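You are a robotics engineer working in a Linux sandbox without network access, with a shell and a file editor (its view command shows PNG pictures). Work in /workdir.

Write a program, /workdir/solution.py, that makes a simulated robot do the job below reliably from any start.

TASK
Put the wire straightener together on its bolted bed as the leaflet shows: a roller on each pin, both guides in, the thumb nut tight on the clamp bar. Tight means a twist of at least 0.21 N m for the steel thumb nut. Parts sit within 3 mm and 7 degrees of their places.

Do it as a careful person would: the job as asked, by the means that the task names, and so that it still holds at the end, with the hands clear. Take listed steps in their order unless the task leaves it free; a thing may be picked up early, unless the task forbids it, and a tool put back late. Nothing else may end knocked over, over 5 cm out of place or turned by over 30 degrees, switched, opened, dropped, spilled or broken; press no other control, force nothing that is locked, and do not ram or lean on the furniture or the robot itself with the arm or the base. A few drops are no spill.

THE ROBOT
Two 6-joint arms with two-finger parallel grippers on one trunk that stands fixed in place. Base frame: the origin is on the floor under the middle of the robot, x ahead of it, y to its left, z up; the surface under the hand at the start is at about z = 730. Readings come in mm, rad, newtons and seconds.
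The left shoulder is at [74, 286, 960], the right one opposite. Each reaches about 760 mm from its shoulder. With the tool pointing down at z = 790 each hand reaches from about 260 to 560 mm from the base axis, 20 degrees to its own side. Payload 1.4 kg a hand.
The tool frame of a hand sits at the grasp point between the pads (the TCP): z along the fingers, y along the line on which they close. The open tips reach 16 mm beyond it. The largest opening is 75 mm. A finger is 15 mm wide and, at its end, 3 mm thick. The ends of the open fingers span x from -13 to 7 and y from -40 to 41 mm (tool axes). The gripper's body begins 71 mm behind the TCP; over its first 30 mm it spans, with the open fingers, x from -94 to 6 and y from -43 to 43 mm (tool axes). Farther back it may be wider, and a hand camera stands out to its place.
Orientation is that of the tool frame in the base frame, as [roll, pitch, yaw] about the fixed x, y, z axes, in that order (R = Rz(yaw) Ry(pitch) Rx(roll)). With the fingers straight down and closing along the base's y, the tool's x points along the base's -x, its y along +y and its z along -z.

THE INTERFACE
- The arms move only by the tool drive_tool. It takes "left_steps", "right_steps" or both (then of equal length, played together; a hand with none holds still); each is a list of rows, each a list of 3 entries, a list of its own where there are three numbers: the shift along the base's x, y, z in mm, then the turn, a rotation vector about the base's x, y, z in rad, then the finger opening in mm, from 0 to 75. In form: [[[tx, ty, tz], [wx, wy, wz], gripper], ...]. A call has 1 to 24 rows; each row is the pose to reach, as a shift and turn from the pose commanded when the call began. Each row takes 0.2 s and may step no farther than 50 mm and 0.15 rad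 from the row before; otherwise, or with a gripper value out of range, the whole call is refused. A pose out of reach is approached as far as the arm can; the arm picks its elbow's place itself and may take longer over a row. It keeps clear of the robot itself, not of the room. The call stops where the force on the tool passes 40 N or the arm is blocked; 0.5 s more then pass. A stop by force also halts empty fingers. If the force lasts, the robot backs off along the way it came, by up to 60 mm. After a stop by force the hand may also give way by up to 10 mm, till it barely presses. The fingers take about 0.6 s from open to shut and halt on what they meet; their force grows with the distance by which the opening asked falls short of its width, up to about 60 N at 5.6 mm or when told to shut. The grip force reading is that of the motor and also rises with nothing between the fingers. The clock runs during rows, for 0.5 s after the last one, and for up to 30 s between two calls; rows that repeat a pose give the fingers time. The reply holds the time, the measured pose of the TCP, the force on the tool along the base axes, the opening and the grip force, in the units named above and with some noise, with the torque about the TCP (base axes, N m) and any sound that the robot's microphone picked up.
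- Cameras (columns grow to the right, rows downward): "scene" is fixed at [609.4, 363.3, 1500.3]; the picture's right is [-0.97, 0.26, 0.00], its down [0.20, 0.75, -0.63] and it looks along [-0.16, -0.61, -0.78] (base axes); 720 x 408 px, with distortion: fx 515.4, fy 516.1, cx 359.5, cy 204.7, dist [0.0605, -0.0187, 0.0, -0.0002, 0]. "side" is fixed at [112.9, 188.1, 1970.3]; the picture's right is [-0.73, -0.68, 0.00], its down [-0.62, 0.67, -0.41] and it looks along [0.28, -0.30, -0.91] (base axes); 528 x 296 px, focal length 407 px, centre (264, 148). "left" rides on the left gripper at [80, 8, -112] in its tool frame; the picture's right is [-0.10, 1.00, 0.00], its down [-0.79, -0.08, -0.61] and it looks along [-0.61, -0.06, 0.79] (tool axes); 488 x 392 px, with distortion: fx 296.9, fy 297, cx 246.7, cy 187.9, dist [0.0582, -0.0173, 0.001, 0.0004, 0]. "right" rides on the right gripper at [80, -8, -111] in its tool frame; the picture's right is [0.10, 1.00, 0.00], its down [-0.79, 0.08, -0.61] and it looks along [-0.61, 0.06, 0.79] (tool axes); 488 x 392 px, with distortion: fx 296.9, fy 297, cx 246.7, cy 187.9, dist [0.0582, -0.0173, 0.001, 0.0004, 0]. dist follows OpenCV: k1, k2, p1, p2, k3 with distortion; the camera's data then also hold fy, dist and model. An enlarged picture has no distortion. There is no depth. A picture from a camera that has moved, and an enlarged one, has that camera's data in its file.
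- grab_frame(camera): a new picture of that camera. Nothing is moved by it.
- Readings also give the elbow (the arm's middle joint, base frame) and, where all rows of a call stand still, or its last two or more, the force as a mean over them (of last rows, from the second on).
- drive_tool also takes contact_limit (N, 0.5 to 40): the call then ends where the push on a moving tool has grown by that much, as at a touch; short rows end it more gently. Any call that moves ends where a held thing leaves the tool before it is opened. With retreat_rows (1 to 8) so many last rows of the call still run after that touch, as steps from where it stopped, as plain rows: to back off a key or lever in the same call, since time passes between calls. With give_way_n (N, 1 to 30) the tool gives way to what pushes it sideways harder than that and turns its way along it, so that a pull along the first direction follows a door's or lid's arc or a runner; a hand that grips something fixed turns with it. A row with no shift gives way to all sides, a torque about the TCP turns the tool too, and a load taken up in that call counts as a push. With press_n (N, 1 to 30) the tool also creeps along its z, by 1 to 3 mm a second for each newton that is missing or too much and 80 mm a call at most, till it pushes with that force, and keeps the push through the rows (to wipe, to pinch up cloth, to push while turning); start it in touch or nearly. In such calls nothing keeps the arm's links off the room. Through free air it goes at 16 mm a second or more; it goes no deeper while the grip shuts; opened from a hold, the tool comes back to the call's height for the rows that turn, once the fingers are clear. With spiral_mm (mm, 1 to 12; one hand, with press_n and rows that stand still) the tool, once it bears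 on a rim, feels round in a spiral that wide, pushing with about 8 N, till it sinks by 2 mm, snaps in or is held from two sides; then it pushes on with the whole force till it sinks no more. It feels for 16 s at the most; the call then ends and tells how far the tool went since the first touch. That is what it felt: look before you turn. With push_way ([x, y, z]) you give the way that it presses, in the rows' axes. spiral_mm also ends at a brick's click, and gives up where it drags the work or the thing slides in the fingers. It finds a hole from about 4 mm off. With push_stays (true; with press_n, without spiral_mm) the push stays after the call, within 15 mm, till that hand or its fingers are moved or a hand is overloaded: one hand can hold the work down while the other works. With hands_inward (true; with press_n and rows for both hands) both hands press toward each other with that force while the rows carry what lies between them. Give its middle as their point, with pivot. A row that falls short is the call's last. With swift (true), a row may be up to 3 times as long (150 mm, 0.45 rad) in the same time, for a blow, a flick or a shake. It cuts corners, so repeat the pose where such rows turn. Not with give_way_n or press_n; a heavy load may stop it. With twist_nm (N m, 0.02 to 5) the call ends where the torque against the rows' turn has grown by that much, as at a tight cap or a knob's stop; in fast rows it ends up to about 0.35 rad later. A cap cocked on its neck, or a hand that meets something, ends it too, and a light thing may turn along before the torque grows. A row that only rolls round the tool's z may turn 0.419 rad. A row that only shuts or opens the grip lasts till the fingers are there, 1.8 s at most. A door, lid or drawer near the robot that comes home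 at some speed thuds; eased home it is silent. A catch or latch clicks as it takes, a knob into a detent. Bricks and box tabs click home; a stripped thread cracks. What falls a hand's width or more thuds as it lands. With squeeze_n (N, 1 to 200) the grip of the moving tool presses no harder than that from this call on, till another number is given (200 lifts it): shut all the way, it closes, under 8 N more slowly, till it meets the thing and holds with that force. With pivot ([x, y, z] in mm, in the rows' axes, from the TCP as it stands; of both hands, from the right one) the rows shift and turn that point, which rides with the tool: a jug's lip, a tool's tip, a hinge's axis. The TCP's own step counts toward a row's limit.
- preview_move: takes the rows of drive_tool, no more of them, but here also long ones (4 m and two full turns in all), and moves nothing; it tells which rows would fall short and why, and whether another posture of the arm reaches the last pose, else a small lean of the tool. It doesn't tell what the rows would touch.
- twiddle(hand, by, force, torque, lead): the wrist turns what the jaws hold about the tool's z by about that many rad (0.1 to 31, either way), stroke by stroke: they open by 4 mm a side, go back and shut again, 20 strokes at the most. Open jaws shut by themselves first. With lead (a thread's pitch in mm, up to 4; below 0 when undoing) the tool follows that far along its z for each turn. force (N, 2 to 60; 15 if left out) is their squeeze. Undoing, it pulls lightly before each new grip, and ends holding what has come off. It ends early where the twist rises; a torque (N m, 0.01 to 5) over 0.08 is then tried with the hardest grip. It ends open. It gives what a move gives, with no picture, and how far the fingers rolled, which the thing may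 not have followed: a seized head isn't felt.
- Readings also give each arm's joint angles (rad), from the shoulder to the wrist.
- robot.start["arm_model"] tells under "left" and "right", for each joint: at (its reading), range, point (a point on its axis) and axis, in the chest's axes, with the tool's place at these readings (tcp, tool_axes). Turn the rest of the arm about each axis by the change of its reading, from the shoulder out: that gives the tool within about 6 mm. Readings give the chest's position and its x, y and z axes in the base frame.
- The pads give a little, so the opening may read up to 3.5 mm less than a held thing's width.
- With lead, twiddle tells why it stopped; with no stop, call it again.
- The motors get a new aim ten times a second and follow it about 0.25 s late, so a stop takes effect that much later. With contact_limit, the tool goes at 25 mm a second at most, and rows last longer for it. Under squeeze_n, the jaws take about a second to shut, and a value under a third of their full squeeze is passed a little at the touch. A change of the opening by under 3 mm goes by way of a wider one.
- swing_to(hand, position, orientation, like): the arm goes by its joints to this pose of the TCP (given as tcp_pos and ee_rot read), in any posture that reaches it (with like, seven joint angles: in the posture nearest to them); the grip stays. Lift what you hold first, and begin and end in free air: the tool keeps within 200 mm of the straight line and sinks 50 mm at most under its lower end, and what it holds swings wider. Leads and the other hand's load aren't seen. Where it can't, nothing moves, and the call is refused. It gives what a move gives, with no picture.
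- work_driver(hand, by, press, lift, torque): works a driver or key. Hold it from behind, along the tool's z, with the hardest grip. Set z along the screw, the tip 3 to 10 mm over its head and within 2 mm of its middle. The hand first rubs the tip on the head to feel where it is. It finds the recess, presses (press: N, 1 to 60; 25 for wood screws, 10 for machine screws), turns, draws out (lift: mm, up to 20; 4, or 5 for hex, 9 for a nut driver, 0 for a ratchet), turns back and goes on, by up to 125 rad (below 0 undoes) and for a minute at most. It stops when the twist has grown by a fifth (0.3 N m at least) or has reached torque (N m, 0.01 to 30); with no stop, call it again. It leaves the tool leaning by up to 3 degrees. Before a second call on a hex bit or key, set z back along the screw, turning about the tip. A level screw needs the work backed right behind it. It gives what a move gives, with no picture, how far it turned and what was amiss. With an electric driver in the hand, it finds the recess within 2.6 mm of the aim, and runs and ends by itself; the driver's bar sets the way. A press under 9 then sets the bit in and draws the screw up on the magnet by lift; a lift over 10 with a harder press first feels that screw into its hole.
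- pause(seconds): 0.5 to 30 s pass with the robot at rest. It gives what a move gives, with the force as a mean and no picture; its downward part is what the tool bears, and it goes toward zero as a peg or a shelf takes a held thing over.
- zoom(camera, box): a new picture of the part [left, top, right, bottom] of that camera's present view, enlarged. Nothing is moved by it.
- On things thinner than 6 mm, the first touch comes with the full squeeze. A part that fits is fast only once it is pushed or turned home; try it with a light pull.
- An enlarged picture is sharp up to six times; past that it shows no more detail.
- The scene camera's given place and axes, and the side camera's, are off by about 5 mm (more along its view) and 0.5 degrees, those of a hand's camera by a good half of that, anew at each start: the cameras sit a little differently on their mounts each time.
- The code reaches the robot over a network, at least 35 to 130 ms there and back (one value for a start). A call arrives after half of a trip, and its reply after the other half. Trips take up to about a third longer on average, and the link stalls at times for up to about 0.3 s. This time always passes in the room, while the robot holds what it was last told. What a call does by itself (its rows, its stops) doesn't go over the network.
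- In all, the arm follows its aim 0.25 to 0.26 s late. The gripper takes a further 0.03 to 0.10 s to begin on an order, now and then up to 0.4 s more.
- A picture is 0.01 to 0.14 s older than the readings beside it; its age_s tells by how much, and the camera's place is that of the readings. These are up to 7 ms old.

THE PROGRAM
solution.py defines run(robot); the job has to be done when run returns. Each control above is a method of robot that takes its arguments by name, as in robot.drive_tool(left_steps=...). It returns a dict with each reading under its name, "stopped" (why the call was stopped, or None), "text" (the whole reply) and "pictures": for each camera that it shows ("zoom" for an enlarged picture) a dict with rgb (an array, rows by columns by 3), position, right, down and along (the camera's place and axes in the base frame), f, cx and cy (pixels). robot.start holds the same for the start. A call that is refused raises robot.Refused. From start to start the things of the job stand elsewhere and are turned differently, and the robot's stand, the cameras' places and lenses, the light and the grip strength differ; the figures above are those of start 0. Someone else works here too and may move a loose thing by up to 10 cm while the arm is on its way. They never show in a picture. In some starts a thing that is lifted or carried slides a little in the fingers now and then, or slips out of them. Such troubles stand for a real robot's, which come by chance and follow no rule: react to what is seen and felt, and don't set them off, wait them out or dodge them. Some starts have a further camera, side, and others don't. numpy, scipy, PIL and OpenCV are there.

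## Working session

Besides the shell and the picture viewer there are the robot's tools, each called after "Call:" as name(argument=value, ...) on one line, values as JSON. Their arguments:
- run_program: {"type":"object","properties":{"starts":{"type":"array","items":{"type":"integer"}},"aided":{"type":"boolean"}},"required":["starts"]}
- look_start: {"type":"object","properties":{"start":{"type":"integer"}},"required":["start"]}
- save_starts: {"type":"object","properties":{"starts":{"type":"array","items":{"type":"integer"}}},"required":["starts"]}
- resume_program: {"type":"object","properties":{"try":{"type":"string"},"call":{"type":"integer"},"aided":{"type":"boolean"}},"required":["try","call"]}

Start 0 reads:
time_s: 0.0
left_tcp_pos: [272.0, 38.8, 966.6]
left_ee_rot: [-3.14, 0.01, 3.131]
left_wrist_force: [0.5, -0.5, -0.4]
left_moment: [0.0, 0.02, 0.0]
left_opening: 74.9
left_grasp_force: 0.0
left_joint angles: [0.799, 0.356, 0.0, 1.457, 1.321, 1.578, 0.789]
left_elbow: [139.6, 220.1, 1209.8]
right_tcp_pos: [280.0, -182.3, 1017.3]
right_ee_rot: [3.135, 0.003, -3.133]
right_wrist_force: [-0.4, -0.2, -0.7]
right_moment: [-0.02, -0.01, 0.04]
right_opening: 75.0
right_grasp_force: 0.1
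right_joint angles: [0.417, 0.068, 0.0, 1.606, 1.461, 1.566, 0.408]
right_elbow: [94.5, -285.0, 1220.4]
chest position: [0.1, 0.1, 960.1]
chest axes: [[1.0, -0.0002, 0.0], [0.0002, 1.0, 0.0], [0.0, 0.0, 1.0]]
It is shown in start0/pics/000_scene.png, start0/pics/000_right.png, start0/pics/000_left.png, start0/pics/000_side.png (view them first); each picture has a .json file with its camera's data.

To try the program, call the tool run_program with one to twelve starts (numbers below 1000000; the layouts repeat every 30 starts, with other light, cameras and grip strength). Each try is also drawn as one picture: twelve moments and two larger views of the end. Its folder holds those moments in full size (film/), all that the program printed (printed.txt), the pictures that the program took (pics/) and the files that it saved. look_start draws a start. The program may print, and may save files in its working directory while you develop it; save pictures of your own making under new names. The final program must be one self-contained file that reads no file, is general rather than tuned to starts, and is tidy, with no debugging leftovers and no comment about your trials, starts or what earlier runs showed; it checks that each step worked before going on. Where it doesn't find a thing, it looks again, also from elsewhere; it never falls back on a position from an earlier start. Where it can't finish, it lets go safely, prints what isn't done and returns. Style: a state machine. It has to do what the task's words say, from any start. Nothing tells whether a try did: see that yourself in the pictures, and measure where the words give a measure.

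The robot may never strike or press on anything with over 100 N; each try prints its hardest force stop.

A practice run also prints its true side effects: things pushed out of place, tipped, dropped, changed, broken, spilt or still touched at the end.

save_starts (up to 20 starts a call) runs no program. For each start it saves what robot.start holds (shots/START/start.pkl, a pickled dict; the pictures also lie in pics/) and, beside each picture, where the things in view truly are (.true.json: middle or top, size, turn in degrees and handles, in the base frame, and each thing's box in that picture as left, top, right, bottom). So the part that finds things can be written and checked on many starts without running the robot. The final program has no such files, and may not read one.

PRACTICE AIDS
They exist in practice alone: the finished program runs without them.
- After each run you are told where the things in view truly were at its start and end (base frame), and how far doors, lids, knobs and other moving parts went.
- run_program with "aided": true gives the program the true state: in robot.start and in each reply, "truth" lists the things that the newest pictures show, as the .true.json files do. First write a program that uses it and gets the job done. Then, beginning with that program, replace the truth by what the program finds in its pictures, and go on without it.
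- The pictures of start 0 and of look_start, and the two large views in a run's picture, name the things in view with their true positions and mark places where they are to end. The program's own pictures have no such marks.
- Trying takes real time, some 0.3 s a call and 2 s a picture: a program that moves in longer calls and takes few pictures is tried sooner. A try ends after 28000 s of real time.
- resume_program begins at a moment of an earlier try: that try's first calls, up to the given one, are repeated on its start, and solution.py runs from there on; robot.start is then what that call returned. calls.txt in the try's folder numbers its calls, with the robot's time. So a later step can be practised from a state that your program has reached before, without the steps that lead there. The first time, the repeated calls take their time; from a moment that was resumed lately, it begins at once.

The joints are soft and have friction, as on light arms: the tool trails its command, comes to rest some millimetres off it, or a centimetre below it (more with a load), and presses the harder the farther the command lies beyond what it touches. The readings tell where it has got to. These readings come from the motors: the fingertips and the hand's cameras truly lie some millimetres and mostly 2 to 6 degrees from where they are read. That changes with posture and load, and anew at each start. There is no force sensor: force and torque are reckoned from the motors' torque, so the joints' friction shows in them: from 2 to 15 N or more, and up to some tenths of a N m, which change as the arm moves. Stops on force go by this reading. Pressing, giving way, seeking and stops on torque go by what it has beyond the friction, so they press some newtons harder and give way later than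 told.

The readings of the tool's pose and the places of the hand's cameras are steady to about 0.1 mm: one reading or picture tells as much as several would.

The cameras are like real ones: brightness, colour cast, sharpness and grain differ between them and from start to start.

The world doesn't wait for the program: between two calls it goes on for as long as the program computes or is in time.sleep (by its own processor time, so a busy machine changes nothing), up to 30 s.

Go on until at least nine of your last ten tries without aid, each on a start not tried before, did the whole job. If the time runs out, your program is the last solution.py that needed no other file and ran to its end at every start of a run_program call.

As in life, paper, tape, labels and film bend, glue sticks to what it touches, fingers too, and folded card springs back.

```bash
cd /workdir; ls -laR . | head -50; cat start0/pics/*.json; nproc; free -g; python3 -V; pip list 2>/dev/null
```

```text
.:
total 16
drwxr-xr-x  4 agent agent 4096 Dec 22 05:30 .
drwxr-xr-x 22 root  root  4096 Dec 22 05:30 ..
drwxr-xr-x  2 agent agent 4096 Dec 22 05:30 pics
drwxr-xr-x  3 agent agent 4096 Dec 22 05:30 start0

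./pics:
total 8
drwxr-xr-x 2 agent agent 4096 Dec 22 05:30 .
drwxr-xr-x 4 agent agent 4096 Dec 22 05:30 ..

./start0:
total 12
drwxr-xr-x 3 agent agent 4096 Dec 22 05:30 .
drwxr-xr-x 4 agent agent 4096 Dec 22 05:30 ..
drwxr-xr-x 2 agent agent 4096 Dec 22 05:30 pics

./start0/pics:
total 1132
drwxr-xr-x 2 agent agent   4096 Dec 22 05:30 .
drwxr-xr-x 3 agent agent   4096 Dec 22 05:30 ..
-rw-r--r-- 1 agent agent    274 Jan  1  1970 000_left.json
-rw-r--r-- 1 agent agent 232195 Jan  1  1970 000_left.png
-rw-r--r-- 1 agent agent    274 Jan  1  1970 000_right.json
-rw-r--r-- 1 agent agent 254916 Jan  1  1970 000_right.png
-rw-r--r-- 1 agent agent    271 Jan  1  1970 000_scene.json
-rw-r--r-- 1 agent agent 396139 Jan  1  1970 000_scene.png
-rw-r--r-- 1 agent agent    197 Jan  1  1970 000_side.json
-rw-r--r-- 1 agent agent 245208 Jan  1  1970 000_side.png
{"position": [191.9, 47.6, 1076.2], "right": [0.1064, 0.9944, -0.0003], "down": [0.7799, -0.0832, 0.6203], "along": [0.6168, -0.0662, -0.7843], "f": 296.9, "cx": 246.7, "cy": 187.9, "fy": 297.0, "dist": [0.0582, -0.0173, 0.001, 0.0004, 0], "model": "radial", "age_s": 0.042}{"position": [200.5, -191.9, 1127.8], "right": [-0.1086, 0.9941, 0.0071], "down": [0.7844, 0.0812, 0.6149], "along": [0.6106, 0.0723, -0.7886], "f": 296.9, "cx": 246.7, "cy": 187.9, "fy": 297.0, "dist": [0.0582, -0.0173, 0.001, 0.0004, 0], "model": "radial", "age_s": 0.052}{"position": [609.4, 363.3, 1500.3], "right": [-0.9668, 0.2555, 0.0], "down": [0.1986, 0.7515, -0.6291], "along": [-0.1607, -0.6082, -0.7773], "f": 515.4, "cx": 359.5, "cy": 204.7, "fy": 516.1, "dist": [0.0605, -0.0187, 0.0, -0.0002, 0], "model": "radial", "age_s": 0.02}{"position": [112.9, 188.1, 1970.3], "right": [-0.7297, -0.6838, 0.0], "down": [-0.6245, 0.6665, -0.4072], "along": [0.2784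, -0.2971, -0.9133], "f": 406.6, "cx": 264.0, "cy": 148.0, "age_s": 0.035}2
               total        used        free      shared  buff/cache   available
Mem:               3           0           3           0           0           3
Swap:              0           0           0
Python 3.13.15
```

View /workdir/start0/pics/000_scene.png

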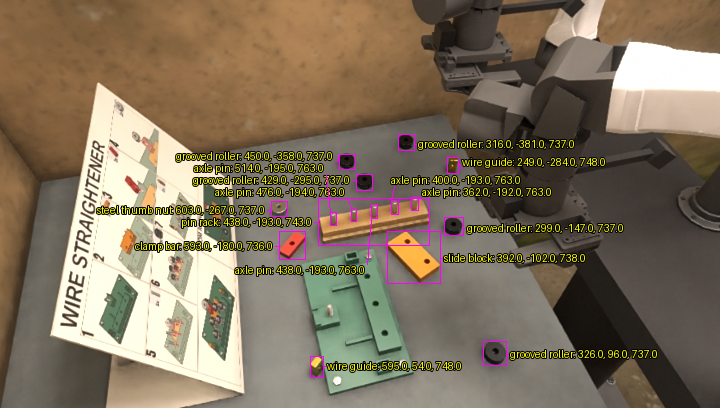

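View /workdir/start0/pics/000_right.png

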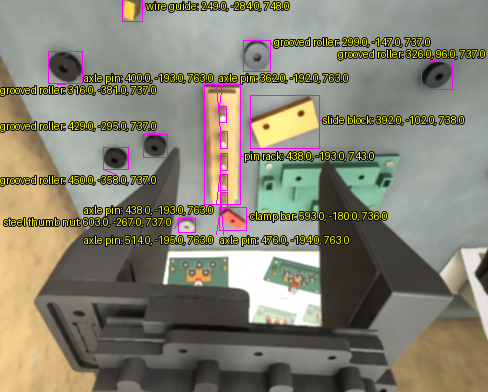

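View /workdir/start0/pics/000_left.png

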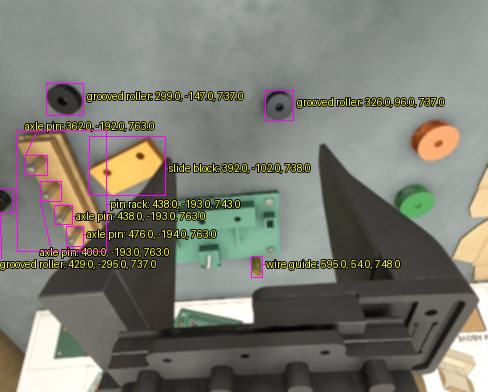

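View /workdir/start0/pics/000_side.png

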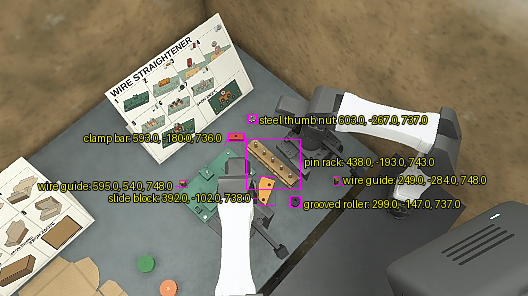

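Call:
save_starts(starts=[0,1,2,3,4,5,6,7,8,9,10,11,12,13,14,15,16,17,18,19])

```text
shots/0: start.pkl, pics/000_scene.true.json, pics/000_right.true.json, pics/000_left.true.json, pics/000_side.true.json
shots/1: start.pkl, pics/000_scene.true.json, pics/000_right.true.json, pics/000_left.true.json, pics/000_side.true.json
shots/2: start.pkl, pics/000_scene.true.json, pics/000_right.true.json, pics/000_left.true.json, pics/000_side.true.json
shots/3: start.pkl, pics/000_scene.true.json, pics/000_right.true.json, pics/000_left.true.json, pics/000_side.true.json
shots/4: start.pkl, pics/000_scene.true.json, pics/000_right.true.json, pics/000_left.true.json, pics/000_side.true.json
shots/5: start.pkl, pics/000_scene.true.json, pics/000_right.true.json, pics/000_left.true.json, pics/000_side.true.json
shots/6: start.pkl, pics/000_scene.true.json, pics/000_right.true.json, pics/000_left.true.json, pics/000_side.true.json
shots/7: start.pkl, pics/000_scene.true.json, pics/000_right.true.json, pics/000_left.true.json, pics/000_side.true.json
shots/8: start.pkl, pics/000_scene.true.json, pics/000_right.true.json, pics/000_left.true.json, pics/000_side.true.json
shots/9: start.pkl, pics/000_scene.true.json, pics/000_right.true.json, pics/000_left.true.json, pics/000_side.true.json
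shots/10: start.pkl, pics/000_scene.true.json, pics/000_right.true.json, pics/000_left.true.json, pics/000_side.true.json
shots/11: start.pkl, pics/000_scene.true.json, pics/000_right.true.json, pics/000_left.true.json, pics/000_side.true.json
shots/12: start.pkl, pics/000_scene.true.json, pics/000_right.true.json, pics/000_left.true.json, pics/000_side.true.json
shots/13: start.pkl, pics/000_scene.true.json, pics/000_right.true.json, pics/000_left.true.json, pics/000_side.true.json
shots/14: start.pkl, pics/000_scene.true.json, pics/000_right.true.json, pics/000_left.true.json, pics/000_side.true.json
shots/15: start.pkl, pics/000_scene.true.json, pics/000_right.true.json, pics/000_left.true.json, pics/000_side.true.json
shots/16: start.pkl, pics/000_scene.true.json, pics/000_right.true.json, pics/000_left.true.json, pics/000_side.true.json
shots/17: start.pkl, pics/000_scene.true.json, pics/000_right.true.json, pics/000_left.true.json, pics/000_side.true.json
shots/18: start.pkl, pics/000_scene.true.json, pics/000_right.true.json, pics/000_left.true.json, pics/000_side.true.json
shots/19: start.pkl, pics/000_scene.true.json, pics/000_right.true.json, pics/000_left.true.json, pics/000_side.true.json
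```

```bash
cd /workdir; cat > solution.py <<'E'
import numpy as np
def run(robot):
    print(robot.start.keys())
    print({k:v for k,v in robot.start.items() if k!='pictures'})
    print([m for m in dir(robot)])
    r=robot.zoom(camera='scene',box=[40,70,260,400])
    print(r['text'])
    print({k:(v if k!='rgb' else v.shape) for k,v in r['pictures']['zoom'].items()})
    for b in ([50,240,170,340],[80,180,200,280],[90,90,210,190],[130,290,250,390],[130,200,250,300],[290,240,430,400],[300,180,450,290]):
        r=robot.zoom(camera='scene',box=b)
    if 'side' in robot.start['pictures']:
        r=robot.zoom(camera='side',box=[90,5,270,170])
        r=robot.zoom(camera='side',box=[95,60,185,150])
        r=robot.zoom(camera='side',box=[160,15,250,105])
E
```

```text
(no output)
```

Call:
run_program(starts=[0], aided=true)

```text
start 0: the program ran to its end; ended at 1 s after 11 calls; force stops 0; side effects: none; picture: runs/002_start0/film.png
truly, at the start (base frame, mm): slide block middle [392.0, -102.0, 738.0], turned -67.0 degrees; axle pin middle [362.0, -192.0, 763.0], turned -91.0 degrees; grooved roller middle [326.0, 96.0, 737.0], turned -173.0 degrees; axle pin middle [400.0, -193.0, 763.0], turned -91.0 degrees; grooved roller middle [299.0, -147.0, 737.0], turned 178.0 degrees; axle pin middle [438.0, -193.0, 763.0], turned -91.0 degrees; grooved roller middle [429.0, -295.0, 737.0], turned 151.0 degrees; axle pin middle [476.0, -194.0, 763.0], turned -91.0 degrees; grooved roller middle [316.0, -381.0, 737.0], turned -77.0 degrees; axle pin middle [514.0, -195.0, 763.0], turned -91.0 degrees; grooved roller middle [450.0, -358.0, 737.0], turned -98.0 degrees; wire guide middle [249.0, -284.0, 748.0], turned 70.0 degrees; wire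 guide middle [595.0, 54.0, 748.0], turned -50.0 degrees; clamp bar middle [593.0, -180.0, 736.0], turned -46.0 degrees; steel thumb nut middle [603.0, -267.0, 737.0], turned 159.0 degrees; pin rack middle [438.0, -193.0, 743.0], turned -91.0 degrees
truly, at the end (base frame, mm): slide block middle [392.0, -102.0, 738.0], turned -67.0 degrees; axle pin middle [362.0, -192.0, 763.0], turned -91.0 degrees; grooved roller middle [326.0, 96.0, 737.0], turned -173.0 degrees; axle pin middle [400.0, -193.0, 763.0], turned -91.0 degrees; grooved roller middle [299.0, -147.0, 737.0], turned 178.0 degrees; axle pin middle [438.0, -193.0, 763.0], turned -91.0 degrees; grooved roller middle [429.0, -295.0, 737.0], turned 151.0 degrees; axle pin middle [476.0, -194.0, 763.0], turned -91.0 degrees; grooved roller middle [316.0, -381.0, 737.0], turned -77.0 degrees; axle pin middle [514.0, -195.0, 763.0], turned -91.0 degrees; grooved roller middle [450.0, -358.0, 737.0], turned -98.0 degrees; wire guide middle [249.0, -284.0, 748.0], turned 70.0 degrees; wire guide middle [595.0, 54.0, 748.0], turned -50.0 degrees; clamp bar middle [593.0, -180.0, 736.0], turned -46.0 degrees; steel thumb nut middle [603.0, -267.0, 737.0], turned 159.0 degrees; pin rack middle [438.0, -193.0, 743.0], turned -91.0 degrees
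.0, -267.0, 737.0], 'size': [30.0, 30.0, 15.0], 'yaw': 159.0, 'tilt': 0, 'foot_top_z': [730.0, 745.0]}, {'name': 'pin rack', 'centre': [438.0, -193.0, 743.0], 'size': [48.0, 200.0, 26.0], 'yaw': -91.0, 'tilt': 0, 'foot_top_z': [730.0, 756.0]}], 'arm_model': {'left': {'at': [0.79884, 0.35535, 0.0, 1.45683, 1.32104, 1.57708, 0.78837], 'range': [[-2.58309, 3.01942], [-1.53589, 2.05949], [0.0, 0.0], [0.03491, 3.05433], [-1.53589, 1.53589], [0.03491, 3.10669], [-2.05949, 2.05949]], 'point': [[60.0, 300.0, -40.9], [73.9, 285.7, 0.0], [73.9, 285.7, 0.0], [138.0, 219.8, 247.5], [314.0, 39.1, 247.2], [342.0, 10.4, 173.5], [314.8, 38.6, 137.9]], 'axis': [[0.0, 0.0, -1.0], [0.7165, 0.6976, 0.0], [0.0, 0.0, 0.0], [0.7165, 0.6976, 0.0], [0.7165, 0.6976, 0.0], [0.6975, -0.7165, 0.0084], [-0.0103, 0.0017, 0.9999]], 'slides': [False, False, False, False, False, False, False], 'tcp': [272.1, 38.8, 6.5], 'tool_axes': [[-0.9999, 0.0103, -0.0103], [0.0103, 0.9999, -0.0016], [0.0103, -0.0017, -0.9999]]}, 'right': {'at': [0.41783, 0.06877, 0.0, 1.60588, 1.46119, 1.56556, 0.40823], 'range': [[-2.58309, 3.01942], [-1.53589, 2.05949], [0.0, 0.0], [0.03491, 3.05433], [-1.53589, 1.53589], [0.03491, 3.10669], [-2.05949, 2.05949]], 'point': [[60.0, -300.0, -40.9], [78.3, -291.9, 0.0], [78.3, -291.9, 0.0], [94.8, -284.5, 263.4], [323.2, -183.1, 297.7], [359.7, -166.9, 223.9], [323.8, -182.7, 188.4]], 'axis': [[0.0, 0.0, 1.0], [-0.4058, 0.914, 0.0], [0.0, 0.0, 0.0], [-0.4058, 0.914, 0.0], [-0.4058, 0.914, 0.0], [-0.914, -0.4058, -0.0057], [0.0031, 0.007, -1.0]], 'slides': [False, False, False, False, False, False, False], 'tcp': [280.2, -182.2, 57.2], 'tool_axes': [[-1.0, -0.0095, -0.0031], [-0.0095, 0.9999, 0.007], [0.0031, 0.007, -1.0]]}}}
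['Refused', '__class__', '__delattr__', '__dict__', '__dir__', '__doc__', '__eq__', '__firstlineno__', '__format__', '__ge__', '__getattr__', '__getattribute__', '__getstate__', '__gt__', '__hash__', '__init__', '__init_subclass__', '__le__', '__lt__', '__module__', '__ne__', '__new__', '__reduce__', '__reduce_ex__', '__repr__', '__setattr__', '__sizeof__', '__static_attributes__', '__str__', '__subclasshook__', '__weakref__', '_answer', '_n', 'start']
1.26 times; it has an f, cx and cy of its own
{'position': array([ 609.4,  363.3, 1500.3]), 'right': array([-0.9668,  0.2555,  0.    ]), 'down': array([ 0.1986,  0.7515, -0.6291]), 'along': array([-0.1607, -0.6082, -0.7773]), 'f': 649.0, 'cx': 449.3, 'cy': 168.2, 'age_s': 0.024, 'rgb': (411, 720, 3)}
```

```bash
cd /workdir; ls -R runs | head -60; cat runs/002_start0/printed.txt | head -c 7000; cat runs/002_start0/calls.txt; cat shots/0/pics/000_scene.true.json
```

```text
runs:
002_start0

runs/002_start0:
calls.txt
film
film.png
pics
printed.txt
solution.py

runs/002_start0/film:
00_0s.png
01_0s.png
02_0s.png
03_0s.png
04_0s.png
05_0s.png
06_1s.png
07_1s.png
08_1s.png
09_1s.png
10_1s.png
11_1s.png

runs/002_start0/pics:
000_left.json
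000_left.png
000_right.json
000_right.png
000_scene.json
000_scene.png
000_side.json
000_side.png
001_zoom.json
001_zoom.png
002_zoom.json
002_zoom.png
003_zoom.json
003_zoom.png
004_zoom.json
004_zoom.png
005_zoom.json
005_zoom.png
006_zoom.json
006_zoom.png
007_zoom.json
007_zoom.png
008_zoom.json
008_zoom.png
009_zoom.json
009_zoom.png
010_zoom.json
010_zoom.png
011_zoom.json
011_zoom.png
dict_keys(['stopped', 'text', 'time_s', 'left_tcp_pos', 'left_ee_rot', 'left_wrist_force', 'left_moment', 'left_opening', 'left_grasp_force', 'left_joint angles', 'left_elbow', 'right_tcp_pos', 'right_ee_rot', 'right_wrist_force', 'right_moment', 'right_opening', 'right_grasp_force', 'right_joint angles', 'right_elbow', 'chest position', 'chest axes', 'truth', 'pictures', 'arm_model'])
{'stopped': None, 'text': 'time_s: 0.0\nleft_tcp_pos: [272.0, 38.8, 966.6]\nleft_ee_rot: [-3.14, 0.01, 3.131]\nleft_wrist_force: [0.5, -0.5, -0.4]\nleft_moment: [0.0, 0.02, 0.0]\nleft_opening: 74.9\nleft_grasp_force: 0.0\nleft_joint angles: [0.799, 0.356, 0.0, 1.457, 1.321, 1.578, 0.789]\nleft_elbow: [139.6, 220.1, 1209.8]\nright_tcp_pos: [280.0, -182.3, 1017.3]\nright_ee_rot: [3.135, 0.003, -3.133]\nright_wrist_force: [-0.4, -0.2, -0.7]\nright_moment: [-0.02, -0.01, 0.04]\nright_opening: 75.0\nright_grasp_force: 0.1\nright_joint angles: [0.417, 0.068, 0.0, 1.606, 1.461, 1.566, 0.408]\nright_elbow: [94.5, -285.0, 1220.4]\nchest position: [0.1, 0.1, 960.1]\nchest axes: [[1.0, -0.0002, 0.0], [0.0002, 1.0, 0.0], [0.0, 0.0, 1.0]]', 'time_s': 0.0, 'left_tcp_pos': [272.0, 38.8, 966.6], 'left_ee_rot': [-3.14, 0.01, 3.131], 'left_wrist_force': [0.5, -0.5, -0.4], 'left_moment': [0.0, 0.02, 0.0], 'left_opening': 74.9, 'left_grasp_force': 0.0, 'left_joint angles': [0.799, 0.356, 0.0, 1.457, 1.321, 1.578, 0.789],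 'left_elbow': [139.6, 220.1, 1209.8], 'right_tcp_pos': [280.0, -182.3, 1017.3], 'right_ee_rot': [3.135, 0.003, -3.133], 'right_wrist_force': [-0.4, -0.2, -0.7], 'right_moment': [-0.02, -0.01, 0.04], 'right_opening': 75.0, 'right_grasp_force': 0.1, 'right_joint angles': [0.417, 0.068, 0.0, 1.606, 1.461, 1.566, 0.408], 'right_elbow': [94.5, -285.0, 1220.4], 'chest position': [0.1, 0.1, 960.1], 'chest axes': [[1.0, -0.0002, 0.0], [0.0002, 1.0, 0.0], [0.0, 0.0, 1.0]], 'truth': [{'name': 'slide block', 'centre': [392.0, -102.0, 738.0], 'size': [90.0, 44.0, 16.0], 'yaw': -67.0, 'tilt': 0, 'foot_top_z': [730.0, 746.0]}, {'name': 'axle pin', 'centre': [362.0, -192.0, 763.0], 'size': [10.0, 10.0, 42.0], 'yaw': -91.0, 'tilt': 0, 'foot_top_z': [742.0, 784.0]}, {'name': 'grooved roller', 'centre': [326.0, 96.0, 737.0], 'size': [32.0, 32.0, 14.0], 'yaw': -173.0, 'tilt': 0, 'foot_top_z': [730.0, 744.0]}, {'name': 'axle pin', 'centre': [400.0, -193.0, 763.0], 'size': [10.0, 10.0, 42.0], 'yaw': -91.0, 'tilt': 0, 'foot_top_z': [742.0, 784.0]}, {'name': 'grooved roller', 'centre': [299.0, -147.0, 737.0], 'size': [32.0, 32.0, 14.0], 'yaw': 178.0, 'tilt': 0, 'foot_top_z': [730.0, 744.0]}, {'name': 'axle pin', 'centre': [438.0, -193.0, 763.0], 'size': [10.0, 10.0, 42.0], 'yaw': -91.0, 'tilt': 0, 'foot_top_z': [742.0, 784.0]}, {'name': 'grooved roller', 'centre': [429.0, -295.0, 737.0], 'size': [32.0, 32.0, 14.0], 'yaw': 151.0, 'tilt': 0, 'foot_top_z': [730.0, 744.0]}, {'name': 'axle pin', 'centre': [476.0, -194.0, 763.0], 'size': [10.0, 10.0, 42.0], 'yaw': -91.0, 'tilt': 0, 'foot_top_z': [742.0, 784.0]}, {'name': 'grooved roller', 'centre': [316.0, -381.0, 737.0], 'size': [32.0, 32.0, 14.0], 'yaw': -77.0, 'tilt': 0, 'foot_top_z': [730.0, 744.0]}, {'name': 'axle pin', 'centre': [514.0, -195.0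, 763.0], 'size': [10.0, 10.0, 42.0], 'yaw': -91.0, 'tilt': 0, 'foot_top_z': [742.0, 784.0]}, {'name': 'grooved roller', 'centre': [450.0, -358.0, 737.0], 'size': [32.0, 32.0, 14.0], 'yaw': -98.0, 'tilt': 0, 'foot_top_z': [730.0, 744.0]}, {'name': 'wire guide', 'centre': [249.0, -284.0, 748.0], 'size': [10.0, 16.0, 36.0], 'yaw': 70.0, 'tilt': 0, 'foot_top_z': [730.0, 766.0]}, {'name': 'wire guide', 'centre': [595.0, 54.0, 748.0], 'size': [10.0, 16.0, 36.0], 'yaw': -50.0, 'tilt': 0, 'foot_top_z': [730.0, 766.0]}, {'name': 'clamp bar', 'centre': [593.0, -180.0, 736.0], 'size': [22.0, 50.0, 12.0], 'yaw': -46.0, 'tilt': 0, 'foot_top_z': [730.0, 742.0]}, {'name': 'steel thumb nut', 'centre': [603.0, -267.0, 737.0], 'size': [30.0, 30.0, 15.0], 'yaw': 159.0, 'tilt': 0, 'foot_top_z': [730.0, 745.0]}, {'name': 'pin rack', 'centre': [438.0, -193.0, 743.0], 'size': [48.0, 200.0, 26.0], 'yaw': -91.0, 'tilt': 0, 'foot_top_z': [730.0, 756.0]}], 'arm_model': {'left': {'at': [0.79884, 0.35535, 0.0, 1.45683, 1.32104, 1.57708, 0.78837], 'range': [[-2.58309, 3.01942], [-1.53589, 2.05949], [0.0, 0.0], [0.03491, 3.05433], [-1.53589, 1.53589], [0.03491, 3.10669], [-2.05949, 2.05949]], 'point': [[60.0, 300.0, -40.9], [73.9, 285.7, 0.0], [73.9, 285.7, 0.0], [138.0, 219.8, 247.5], [314.0, 39.1, 247.2], [342.0, 10.4, 173.5], [314.8, 38.6, 137.9]], 'axis': [[0.0, 0.0, -1.0], [0.7165, 0.6976, 0.0], [0.0, 0.0, 0.0], [0.7165, 0.6976, 0.0], [0.7165, 0.6976, 0.0], [0.6975, -0.7165, 0.0084], [-0.0103, 0.0017, 0.9999]], 'slides': [False, False, False, False, False, False, False], 'tcp': [272.1, 38.8, 6.5], 'tool_axes': [[-0.9999, 0.0103, -0.0103], [0.0103, 0.9999, -0.0016], [0.0103, -0.0017, -0.9999]]}, 'right': {'at': [0.41783, 0.06877, 0.0, 1.60588, 1.46119, 1.56556, 0.40823], 'range': [[-2.58309, 3.01942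], [-1.53589, 2.05949], [0.0, 0.0], [0.03491, 3.05433], [-1.53589, 1.53589], [0.03491, 3.10669], [-2.05949, 2.05949]], 'point': [[60.0, -300.0, -40.9], [78.3, -291.9, 0.0], [78.3, -291.9, 0.0], [94.8, -284.5, 263.4], [323.2, -183.1, 297.7], [359.7, -166.9, 223.9], [323.8, -182.7, 188.4]], 'axis': [[0.0, 0.0, 1.0], [-0.4058, 0.914, 0.0], [0.0, 0.0, 0.0], [-0.4058, 0.914, 0.0], [-0.4058, 0.914, 0.0], [-0.914, -0.4058, -0.0057], [0.0031, 0.007, -1.0]], 'slides': [False, False, False, False, False, False, False], 'tcp': [280.2, -182.2, 57.2], 'tool_axes': [[-1.0, -0.0095, -0.0031], [-0.0095, 0.9999, 0.007], [0.0031, 0.007, -1.0]]}}}
['Refused', '__class__', '__delattr__', '__dict__', '__dir__', '__doc__', '__eq__', '__firstlineno__', '__format__', '__ge__', '__getattr__', '__getattribute__', '__getstate__', '__gt__', '__hash__', '__init__', '__init_subclass__', '__le__', '__lt__', '__module__', '__ne__', '__new__', '__reduce__', '__reduce_ex__', '__repr__', '__setattr__', '__sizeof__', '__static_attributes__', '__str__', '__subclasshook__', '__weakref__', '_answer', '_n', 'start']
1.26 times; it has an f, cx and cy of its own
{'position': array([ 609.4,  363.3, 1500.3]), 'right': array([-0.9668,  0.2555,  0.    ]), 'down': array([ 0.1986,  0.7515, -0.6291]), 'along': array([-0.1607, -0.6082, -0.7773]), 'f': 649.0, 'cx': 449.3, 'cy': 168.2, 'age_s': 0.024, 'rgb': (411, 720, 3)}
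1 0.1 s zoom
2 0.2 s zoom
3 0.3 s zoom
4 0.4 s zoom
5 0.5 s zoom
6 0.6 s zoom
7 0.7 s zoom
8 0.8 s zoom
9 0.9 s zoom
10 1.0 s zoom
11 1.1 s zoom
{"time_s": 0.0, "things": [{"name": "slide block", "centre": [392.0, -102.0, 738.0], "size": [90.0, 44.0, 16.0], "yaw": -67.0, "tilt": 0, "foot_top_z": [730.0, 746.0], "box": [387, 231, 440, 283]}, {"name": "axle pin", "centre": [362.0, -192.0, 763.0], "size": [10.0, 10.0, 42.0], "yaw": -91.0, "tilt": 0, "foot_top_z": [742.0, 784.0], "box": [411, 197, 418, 210]}, {"name": "grooved roller", "centre": [326.0, 96.0, 737.0], "size": [32.0, 32.0, 14.0], "yaw": -173.0, "tilt": 0, "foot_top_z": [730.0, 744.0], "box": [483, 341, 506, 365]}, {"name": "axle pin", "centre": [400.0, -193.0, 763.0], "size": [10.0, 10.0, 42.0], "yaw": -91.0, "tilt": 0, "foot_top_z": [742.0, 784.0], "box": [391, 200, 398, 214]}, {"name": "grooved roller", "centre": [299.0, -147.0, 737.0], "size": [32.0, 32.0, 14.0], "yaw": 178.0, "tilt": 0, "foot_top_z": [730.0, 744.0], "box": [444, 217, 463, 235]}, {"name": "axle pin", "centre": [438.0, -193.0, 763.0], "size": [10.0, 10.0, 42.0], "yaw": -91.0, "tilt": 0, "foot_top_z": [742.0, 784.0], "box": [371, 204, 377, 218]}, {"name": "grooved roller", "centre": [429.0, -295.0, 737.0], "size": [32.0, 32.0, 14.0], "yaw": 151.0, "tilt": 0, "foot_top_z": [730.0, 744.0], "box": [356, 174, 372, 190]}, {"name": "axle pin", "centre": [476.0, -194.0, 763.0], "size": [10.0, 10.0, 42.0], "yaw": -91.0, "tilt": 0, "foot_top_z": [742.0, 784.0], "box": [351, 208, 356, 221]}, {"name": "grooved roller", "centre": [316.0, -381.0, 737.0], "size": [32.0, 32.0, 14.0], "yaw": -77.0, "tilt": 0, "foot_top_z": [730.0, 744.0], "box": [398, 134, 414, 150]}, {"name": "axle pin", "centre": [514.0, -195.0, 763.0], "size": [10.0, 10.0, 42.0], "yaw": -91.0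, "tilt": 0, "foot_top_z": [742.0, 784.0], "box": [330, 212, 336, 225]}, {"name": "grooved roller", "centre": [450.0, -358.0, 737.0], "size": [32.0, 32.0, 14.0], "yaw": -98.0, "tilt": 0, "foot_top_z": [730.0, 744.0], "box": [339, 154, 355, 169]}, {"name": "wire guide", "centre": [249.0, -284.0, 748.0], "size": [10.0, 16.0, 36.0], "yaw": 70.0, "tilt": 0, "foot_top_z": [730.0, 766.0], "box": [447, 157, 458, 173]}, {"name": "wire guide", "centre": [595.0, 54.0, 748.0], "size": [10.0, 16.0, 36.0], "yaw": -50.0, "tilt": 0, "foot_top_z": [730.0, 766.0], "box": [310, 356, 323, 377]}, {"name": "clamp bar", "centre": [593.0, -180.0, 736.0], "size": [22.0, 50.0, 12.0], "yaw": -46.0, "tilt": 0, "foot_top_z": [730.0, 742.0], "box": [279, 231, 305, 259]}, {"name": "steel thumb nut", "centre": [603.0, -267.0, 737.0], "size": [30.0, 30.0, 15.0], "yaw": 159.0, "tilt": 0, "foot_top_z": [730.0, 745.0], "box": [271, 201, 287, 216]}, {"name": "pin rack", "centre": [438.0, -193.0, 743.0], "size": [48.0, 200.0, 26.0], "yaw": -91.0, "tilt": 0, "foot_top_z": [730.0, 756.0], "box": [318, 198, 429, 245]}]}
```

View /workdir/runs/002_start0/film.png

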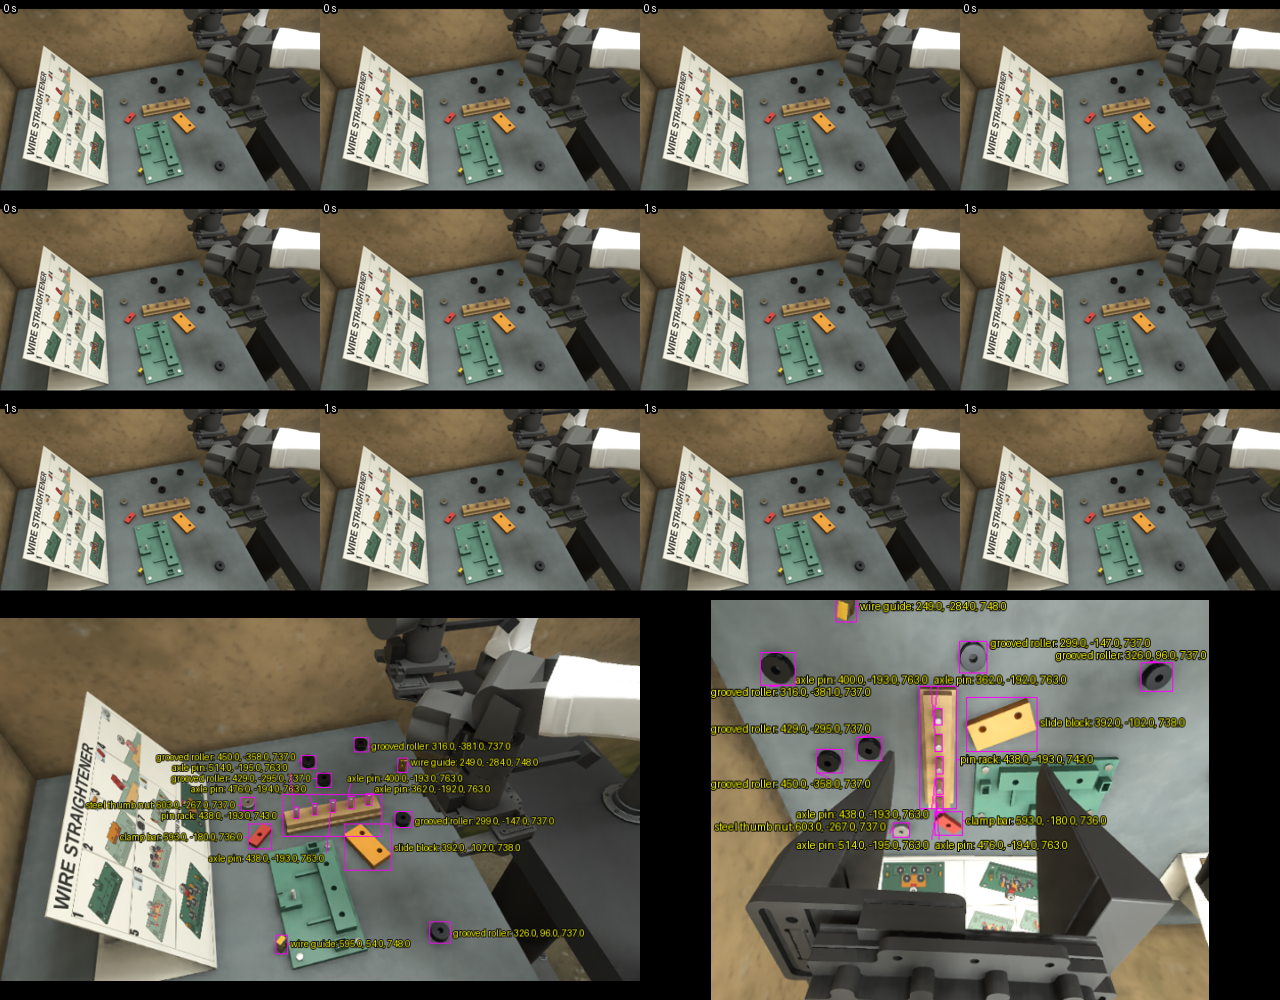

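View /workdir/runs/002_start0/pics/009_zoom.png

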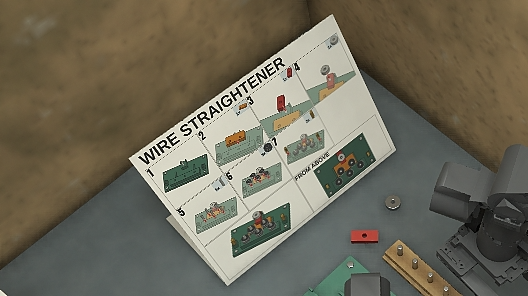

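View /workdir/runs/002_start0/pics/007_zoom.png

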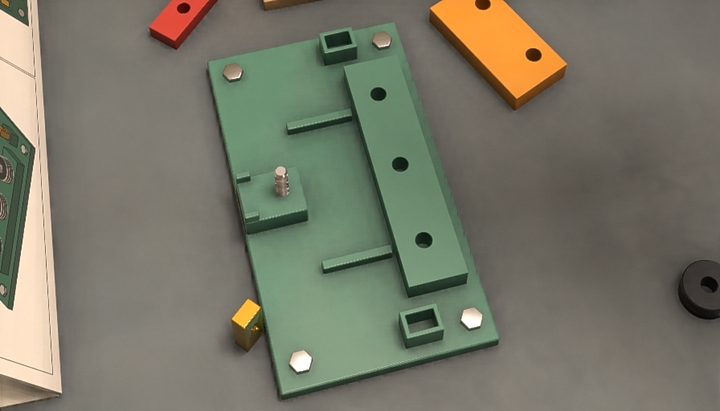

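```bash
cd /workdir; cat > solution.py <<'E'
import numpy as np
def run(robot):
    for j in range(4):
        for i in range(2):
            x=110+i*70; y=10+j*38
            r=robot.zoom(camera='side',box=[x-10,y,x+78,y+49])
    rows=[[[10*k/8*6,80*k/8,0],[0,-0.55*k/8,0],75] for k in range(1,9)]
    r=robot.drive_tool(right_steps=rows)
    print(r['text'])
    print(r['pictures'].keys())
    r=robot.grab_frame(camera='right')
    print(r['text'])
    print(r.keys())
    for j in range(3):
        for i in range(3):
            r=robot.zoom(camera='right',box=[i*150,j*100,i*150+180,j*100+140])
E
```

```text
(no output)
```

Call:
run_program(starts=[0], aided=true)

```text
start 0: the program ran to its end; ended at 4 s after 19 calls; force stops 0; side effects: none; picture: runs/003_start0/film.png
truly, at the start (base frame, mm): slide block middle [392.0, -102.0, 738.0], turned -67.0 degrees; axle pin middle [362.0, -192.0, 763.0], turned -91.0 degrees; grooved roller middle [326.0, 96.0, 737.0], turned -173.0 degrees; axle pin middle [400.0, -193.0, 763.0], turned -91.0 degrees; grooved roller middle [299.0, -147.0, 737.0], turned 178.0 degrees; axle pin middle [438.0, -193.0, 763.0], turned -91.0 degrees; grooved roller middle [429.0, -295.0, 737.0], turned 151.0 degrees; axle pin middle [476.0, -194.0, 763.0], turned -91.0 degrees; grooved roller middle [316.0, -381.0, 737.0], turned -77.0 degrees; axle pin middle [514.0, -195.0, 763.0], turned -91.0 degrees; grooved roller middle [450.0, -358.0, 737.0], turned -98.0 degrees; wire guide middle [249.0, -284.0, 748.0], turned 70.0 degrees; wire guide middle [595.0, 54.0, 748.0], turned -50.0 degrees; clamp bar middle [593.0, -180.0, 736.0], turned -46.0 degrees; steel thumb nut middle [603.0, -267.0, 737.0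], turned 159.0 degrees; pin rack middle [438.0, -193.0, 743.0], turned -91.0 degrees
truly, at the end (base frame, mm): slide block middle [392.0, -102.0, 738.0], turned -67.0 degrees; axle pin middle [362.0, -192.0, 763.0], turned -91.0 degrees; grooved roller middle [326.0, 96.0, 737.0], turned -173.0 degrees; axle pin middle [400.0, -193.0, 763.0], turned -91.0 degrees; grooved roller middle [299.0, -147.0, 737.0], turned 178.0 degrees; axle pin middle [438.0, -193.0, 763.0], turned -91.0 degrees; grooved roller middle [429.0, -295.0, 737.0], turned 151.0 degrees; axle pin middle [476.0, -194.0, 763.0], turned -91.0 degrees; grooved roller middle [316.0, -381.0, 737.0], turned -77.0 degrees; axle pin middle [514.0, -195.0, 763.0], turned -91.0 degrees; grooved roller middle [450.0, -358.0, 737.0], turned -98.0 degrees; wire guide middle [249.0, -284.0, 748.0], turned 70.0 degrees; wire guide middle [595.0, 54.0, 748.0], turned -50.0 degrees; clamp bar middle [593.0, -180.0, 736.0], turned -46.0 degrees; steel thumb nut middle [603.0, -267.0, 737.0], turned 159.0 degrees; pin rack middle [438.0, -193.0, 743.0], turned -91.0 degrees
time_s: 3.0
left_tcp_pos: [272.0, 38.7, 966.6]
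left_ee_rot: [-3.14, 0.01, 3.131]
left_wrist_force: [0.4, 0.4, -0.8]
left_moment: [0.0, 0.01, 0.04]
left_opening: 74.9
left_grasp_force: 0.1
left_joint angles: [0.799, 0.356, 0.0, 1.457, 1.321, 1.578, 0.789]
left_elbow: [139.6, 220.1, 1209.8]
right_tcp_pos: [330.9, -109.8, 1015.9]
right_ee_rot: [-3.136, 0.489, -3.112]
right_wrist_force: [-0.1, 1.1, -0.7]
right_moment: [-0.03, 0.05, 0.03]
right_opening: 75.0
right_grasp_force: 0.0
right_joint angles: [0.686, 0.0, 0.0, 1.702, 1.044, 1.866, 0.597]
right_elbow: [75.3, -288.3, 1223.6]
right hand out of reach, approached as far as the arm can: row 8 (row 8: the arm would meet the other arm; short by 8.0 mm and 0.035 rad)
right joints allow a turn about the tool's z of: [1.396, 0.0]
chest position: [0.1, 0.1, 960.1]
chest axes: [[1.0, 0.0, 0.0], [0.0, 1.0, 0.0], [0.0, 0.0, 1.0]]
dict_keys([])
taken
dict_keys(['stopped', 'text', 'taken', 'truth', 'pictures'])
```

```bash
cd /workdir; ls runs/003_start0/pics | grep png; python3 -c "
import cv2,numpy as np,glob
fs=sorted(glob.glob('runs/003_start0/pics/*zoom.png'))
ims=[cv2.imread(f) for f in fs[:8]]
print([i.shape for i in ims])
cv2.imwrite('/tmp/a.png',np.vstack([np.hstack(ims[2*j:2*j+2]) for j in range(4)]))
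f=sorted(glob.glob('runs/003_start0/pics/*right.png'))[-1]
cv2.imwrite('/tmp/b.png',cv2.resize(cv2.imread(f)[::-1,::-1],None,fx=2,fy=2))
"
```

```text
000_left.png
000_right.png
000_scene.png
000_side.png
001_zoom.png
002_zoom.png
003_zoom.png
004_zoom.png
005_zoom.png
006_zoom.png
007_zoom.png
008_zoom.png
010_right.png
011_zoom.png
012_zoom.png
013_zoom.png
014_zoom.png
015_zoom.png
016_zoom.png
017_zoom.png
018_zoom.png
019_zoom.png
[(296, 528, 3), (296, 528, 3), (296, 528, 3), (296, 528, 3), (296, 528, 3), (296, 528, 3), (296, 528, 3), (296, 528, 3)]
```

View /tmp/a.png

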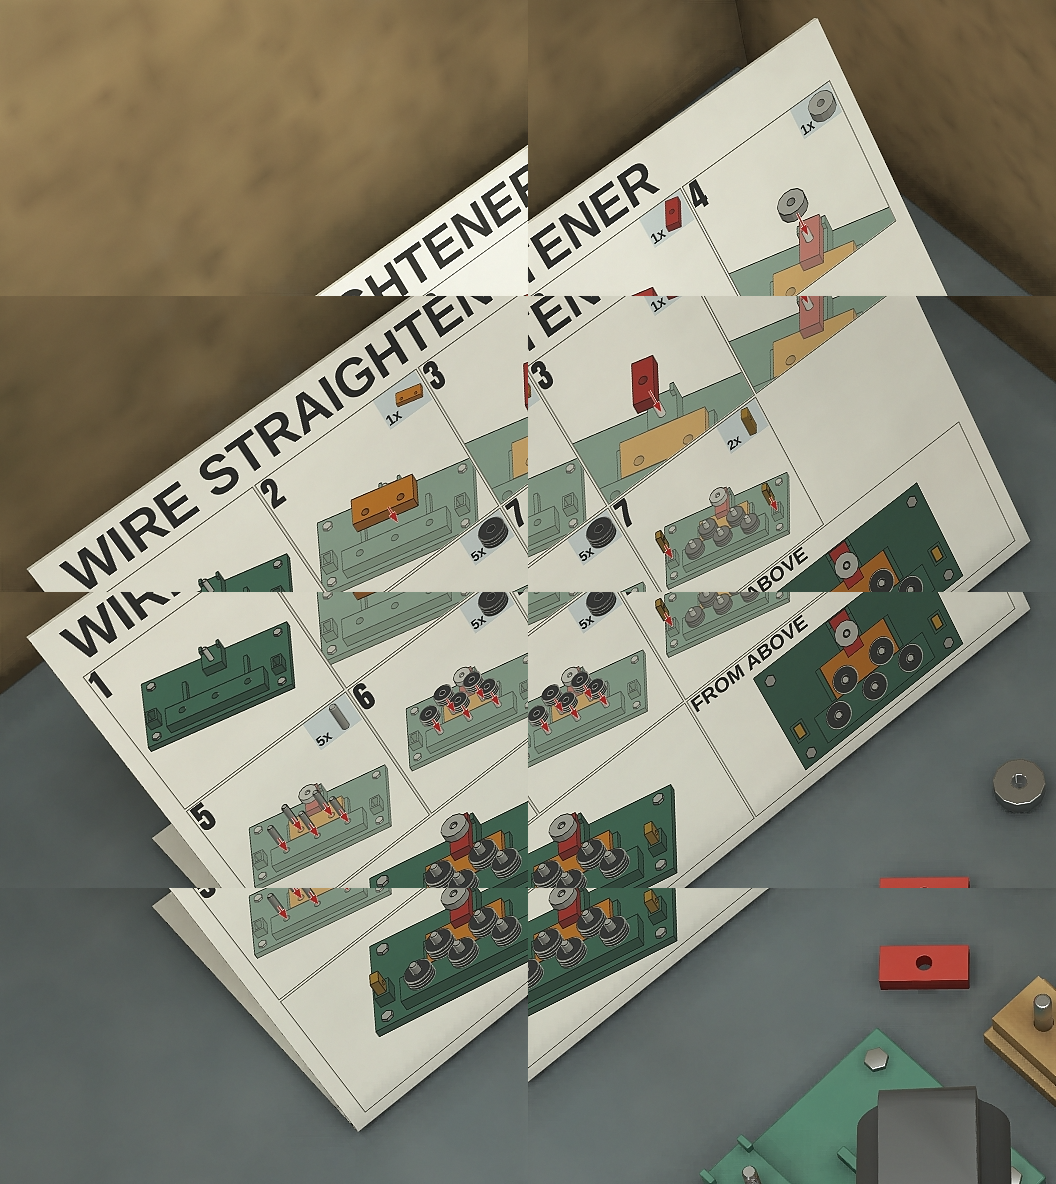

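View /tmp/b.png

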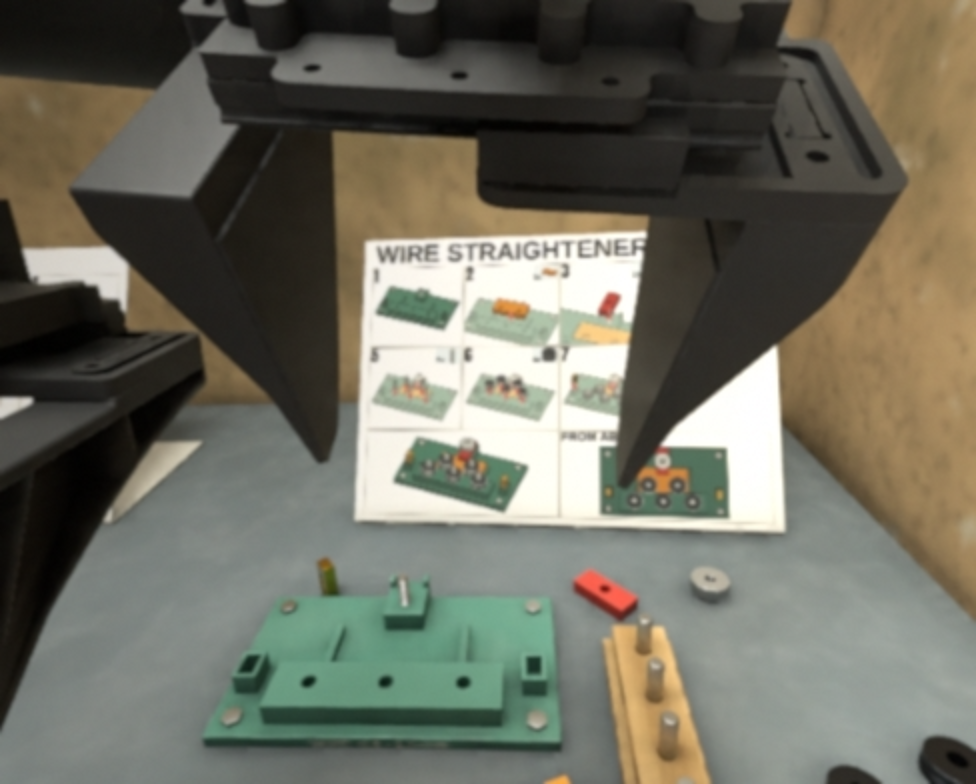

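Call:
save_starts(starts=[30,31,32,33,34,35,36,37,38,39,40,41,42,43,44,45,46,47,48,49])

```text
shots/30: start.pkl, pics/000_scene.true.json, pics/000_right.true.json, pics/000_left.true.json, pics/000_side.true.json
shots/31: start.pkl, pics/000_scene.true.json, pics/000_right.true.json, pics/000_left.true.json, pics/000_side.true.json
shots/32: start.pkl, pics/000_scene.true.json, pics/000_right.true.json, pics/000_left.true.json, pics/000_side.true.json
shots/33: start.pkl, pics/000_scene.true.json, pics/000_right.true.json, pics/000_left.true.json, pics/000_side.true.json
shots/34: start.pkl, pics/000_scene.true.json, pics/000_right.true.json, pics/000_left.true.json, pics/000_side.true.json
shots/35: start.pkl, pics/000_scene.true.json, pics/000_right.true.json, pics/000_left.true.json, pics/000_side.true.json
shots/36: start.pkl, pics/000_scene.true.json, pics/000_right.true.json, pics/000_left.true.json, pics/000_side.true.json
shots/37: start.pkl, pics/000_scene.true.json, pics/000_right.true.json, pics/000_left.true.json, pics/000_side.true.json
shots/38: start.pkl, pics/000_scene.true.json, pics/000_right.true.json, pics/000_left.true.json, pics/000_side.true.json
shots/39: start.pkl, pics/000_scene.true.json, pics/000_right.true.json, pics/000_left.true.json, pics/000_side.true.json
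shots/40: start.pkl, pics/000_scene.true.json, pics/000_right.true.json, pics/000_left.true.json, pics/000_side.true.json
shots/41: start.pkl, pics/000_scene.true.json, pics/000_right.true.json, pics/000_left.true.json, pics/000_side.true.json
shots/42: start.pkl, pics/000_scene.true.json, pics/000_right.true.json, pics/000_left.true.json, pics/000_side.true.json
shots/43: start.pkl, pics/000_scene.true.json, pics/000_right.true.json, pics/000_left.true.json, pics/000_side.true.json
shots/44: start.pkl, pics/000_scene.true.json, pics/000_right.true.json, pics/000_left.true.json, pics/000_side.true.json
shots/45: start.pkl, pics/000_scene.true.json, pics/000_right.true.json, pics/000_left.true.json, pics/000_side.true.json
shots/46: start.pkl, pics/000_scene.true.json, pics/000_right.true.json, pics/000_left.true.json, pics/000_side.true.json
shots/47: start.pkl, pics/000_scene.true.json, pics/000_right.true.json, pics/000_left.true.json, pics/000_side.true.json
shots/48: start.pkl, pics/000_scene.true.json, pics/000_right.true.json, pics/000_left.true.json, pics/000_side.true.json
shots/49: start.pkl, pics/000_scene.true.json, pics/000_right.true.json, pics/000_left.true.json, pics/000_side.true.json
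```

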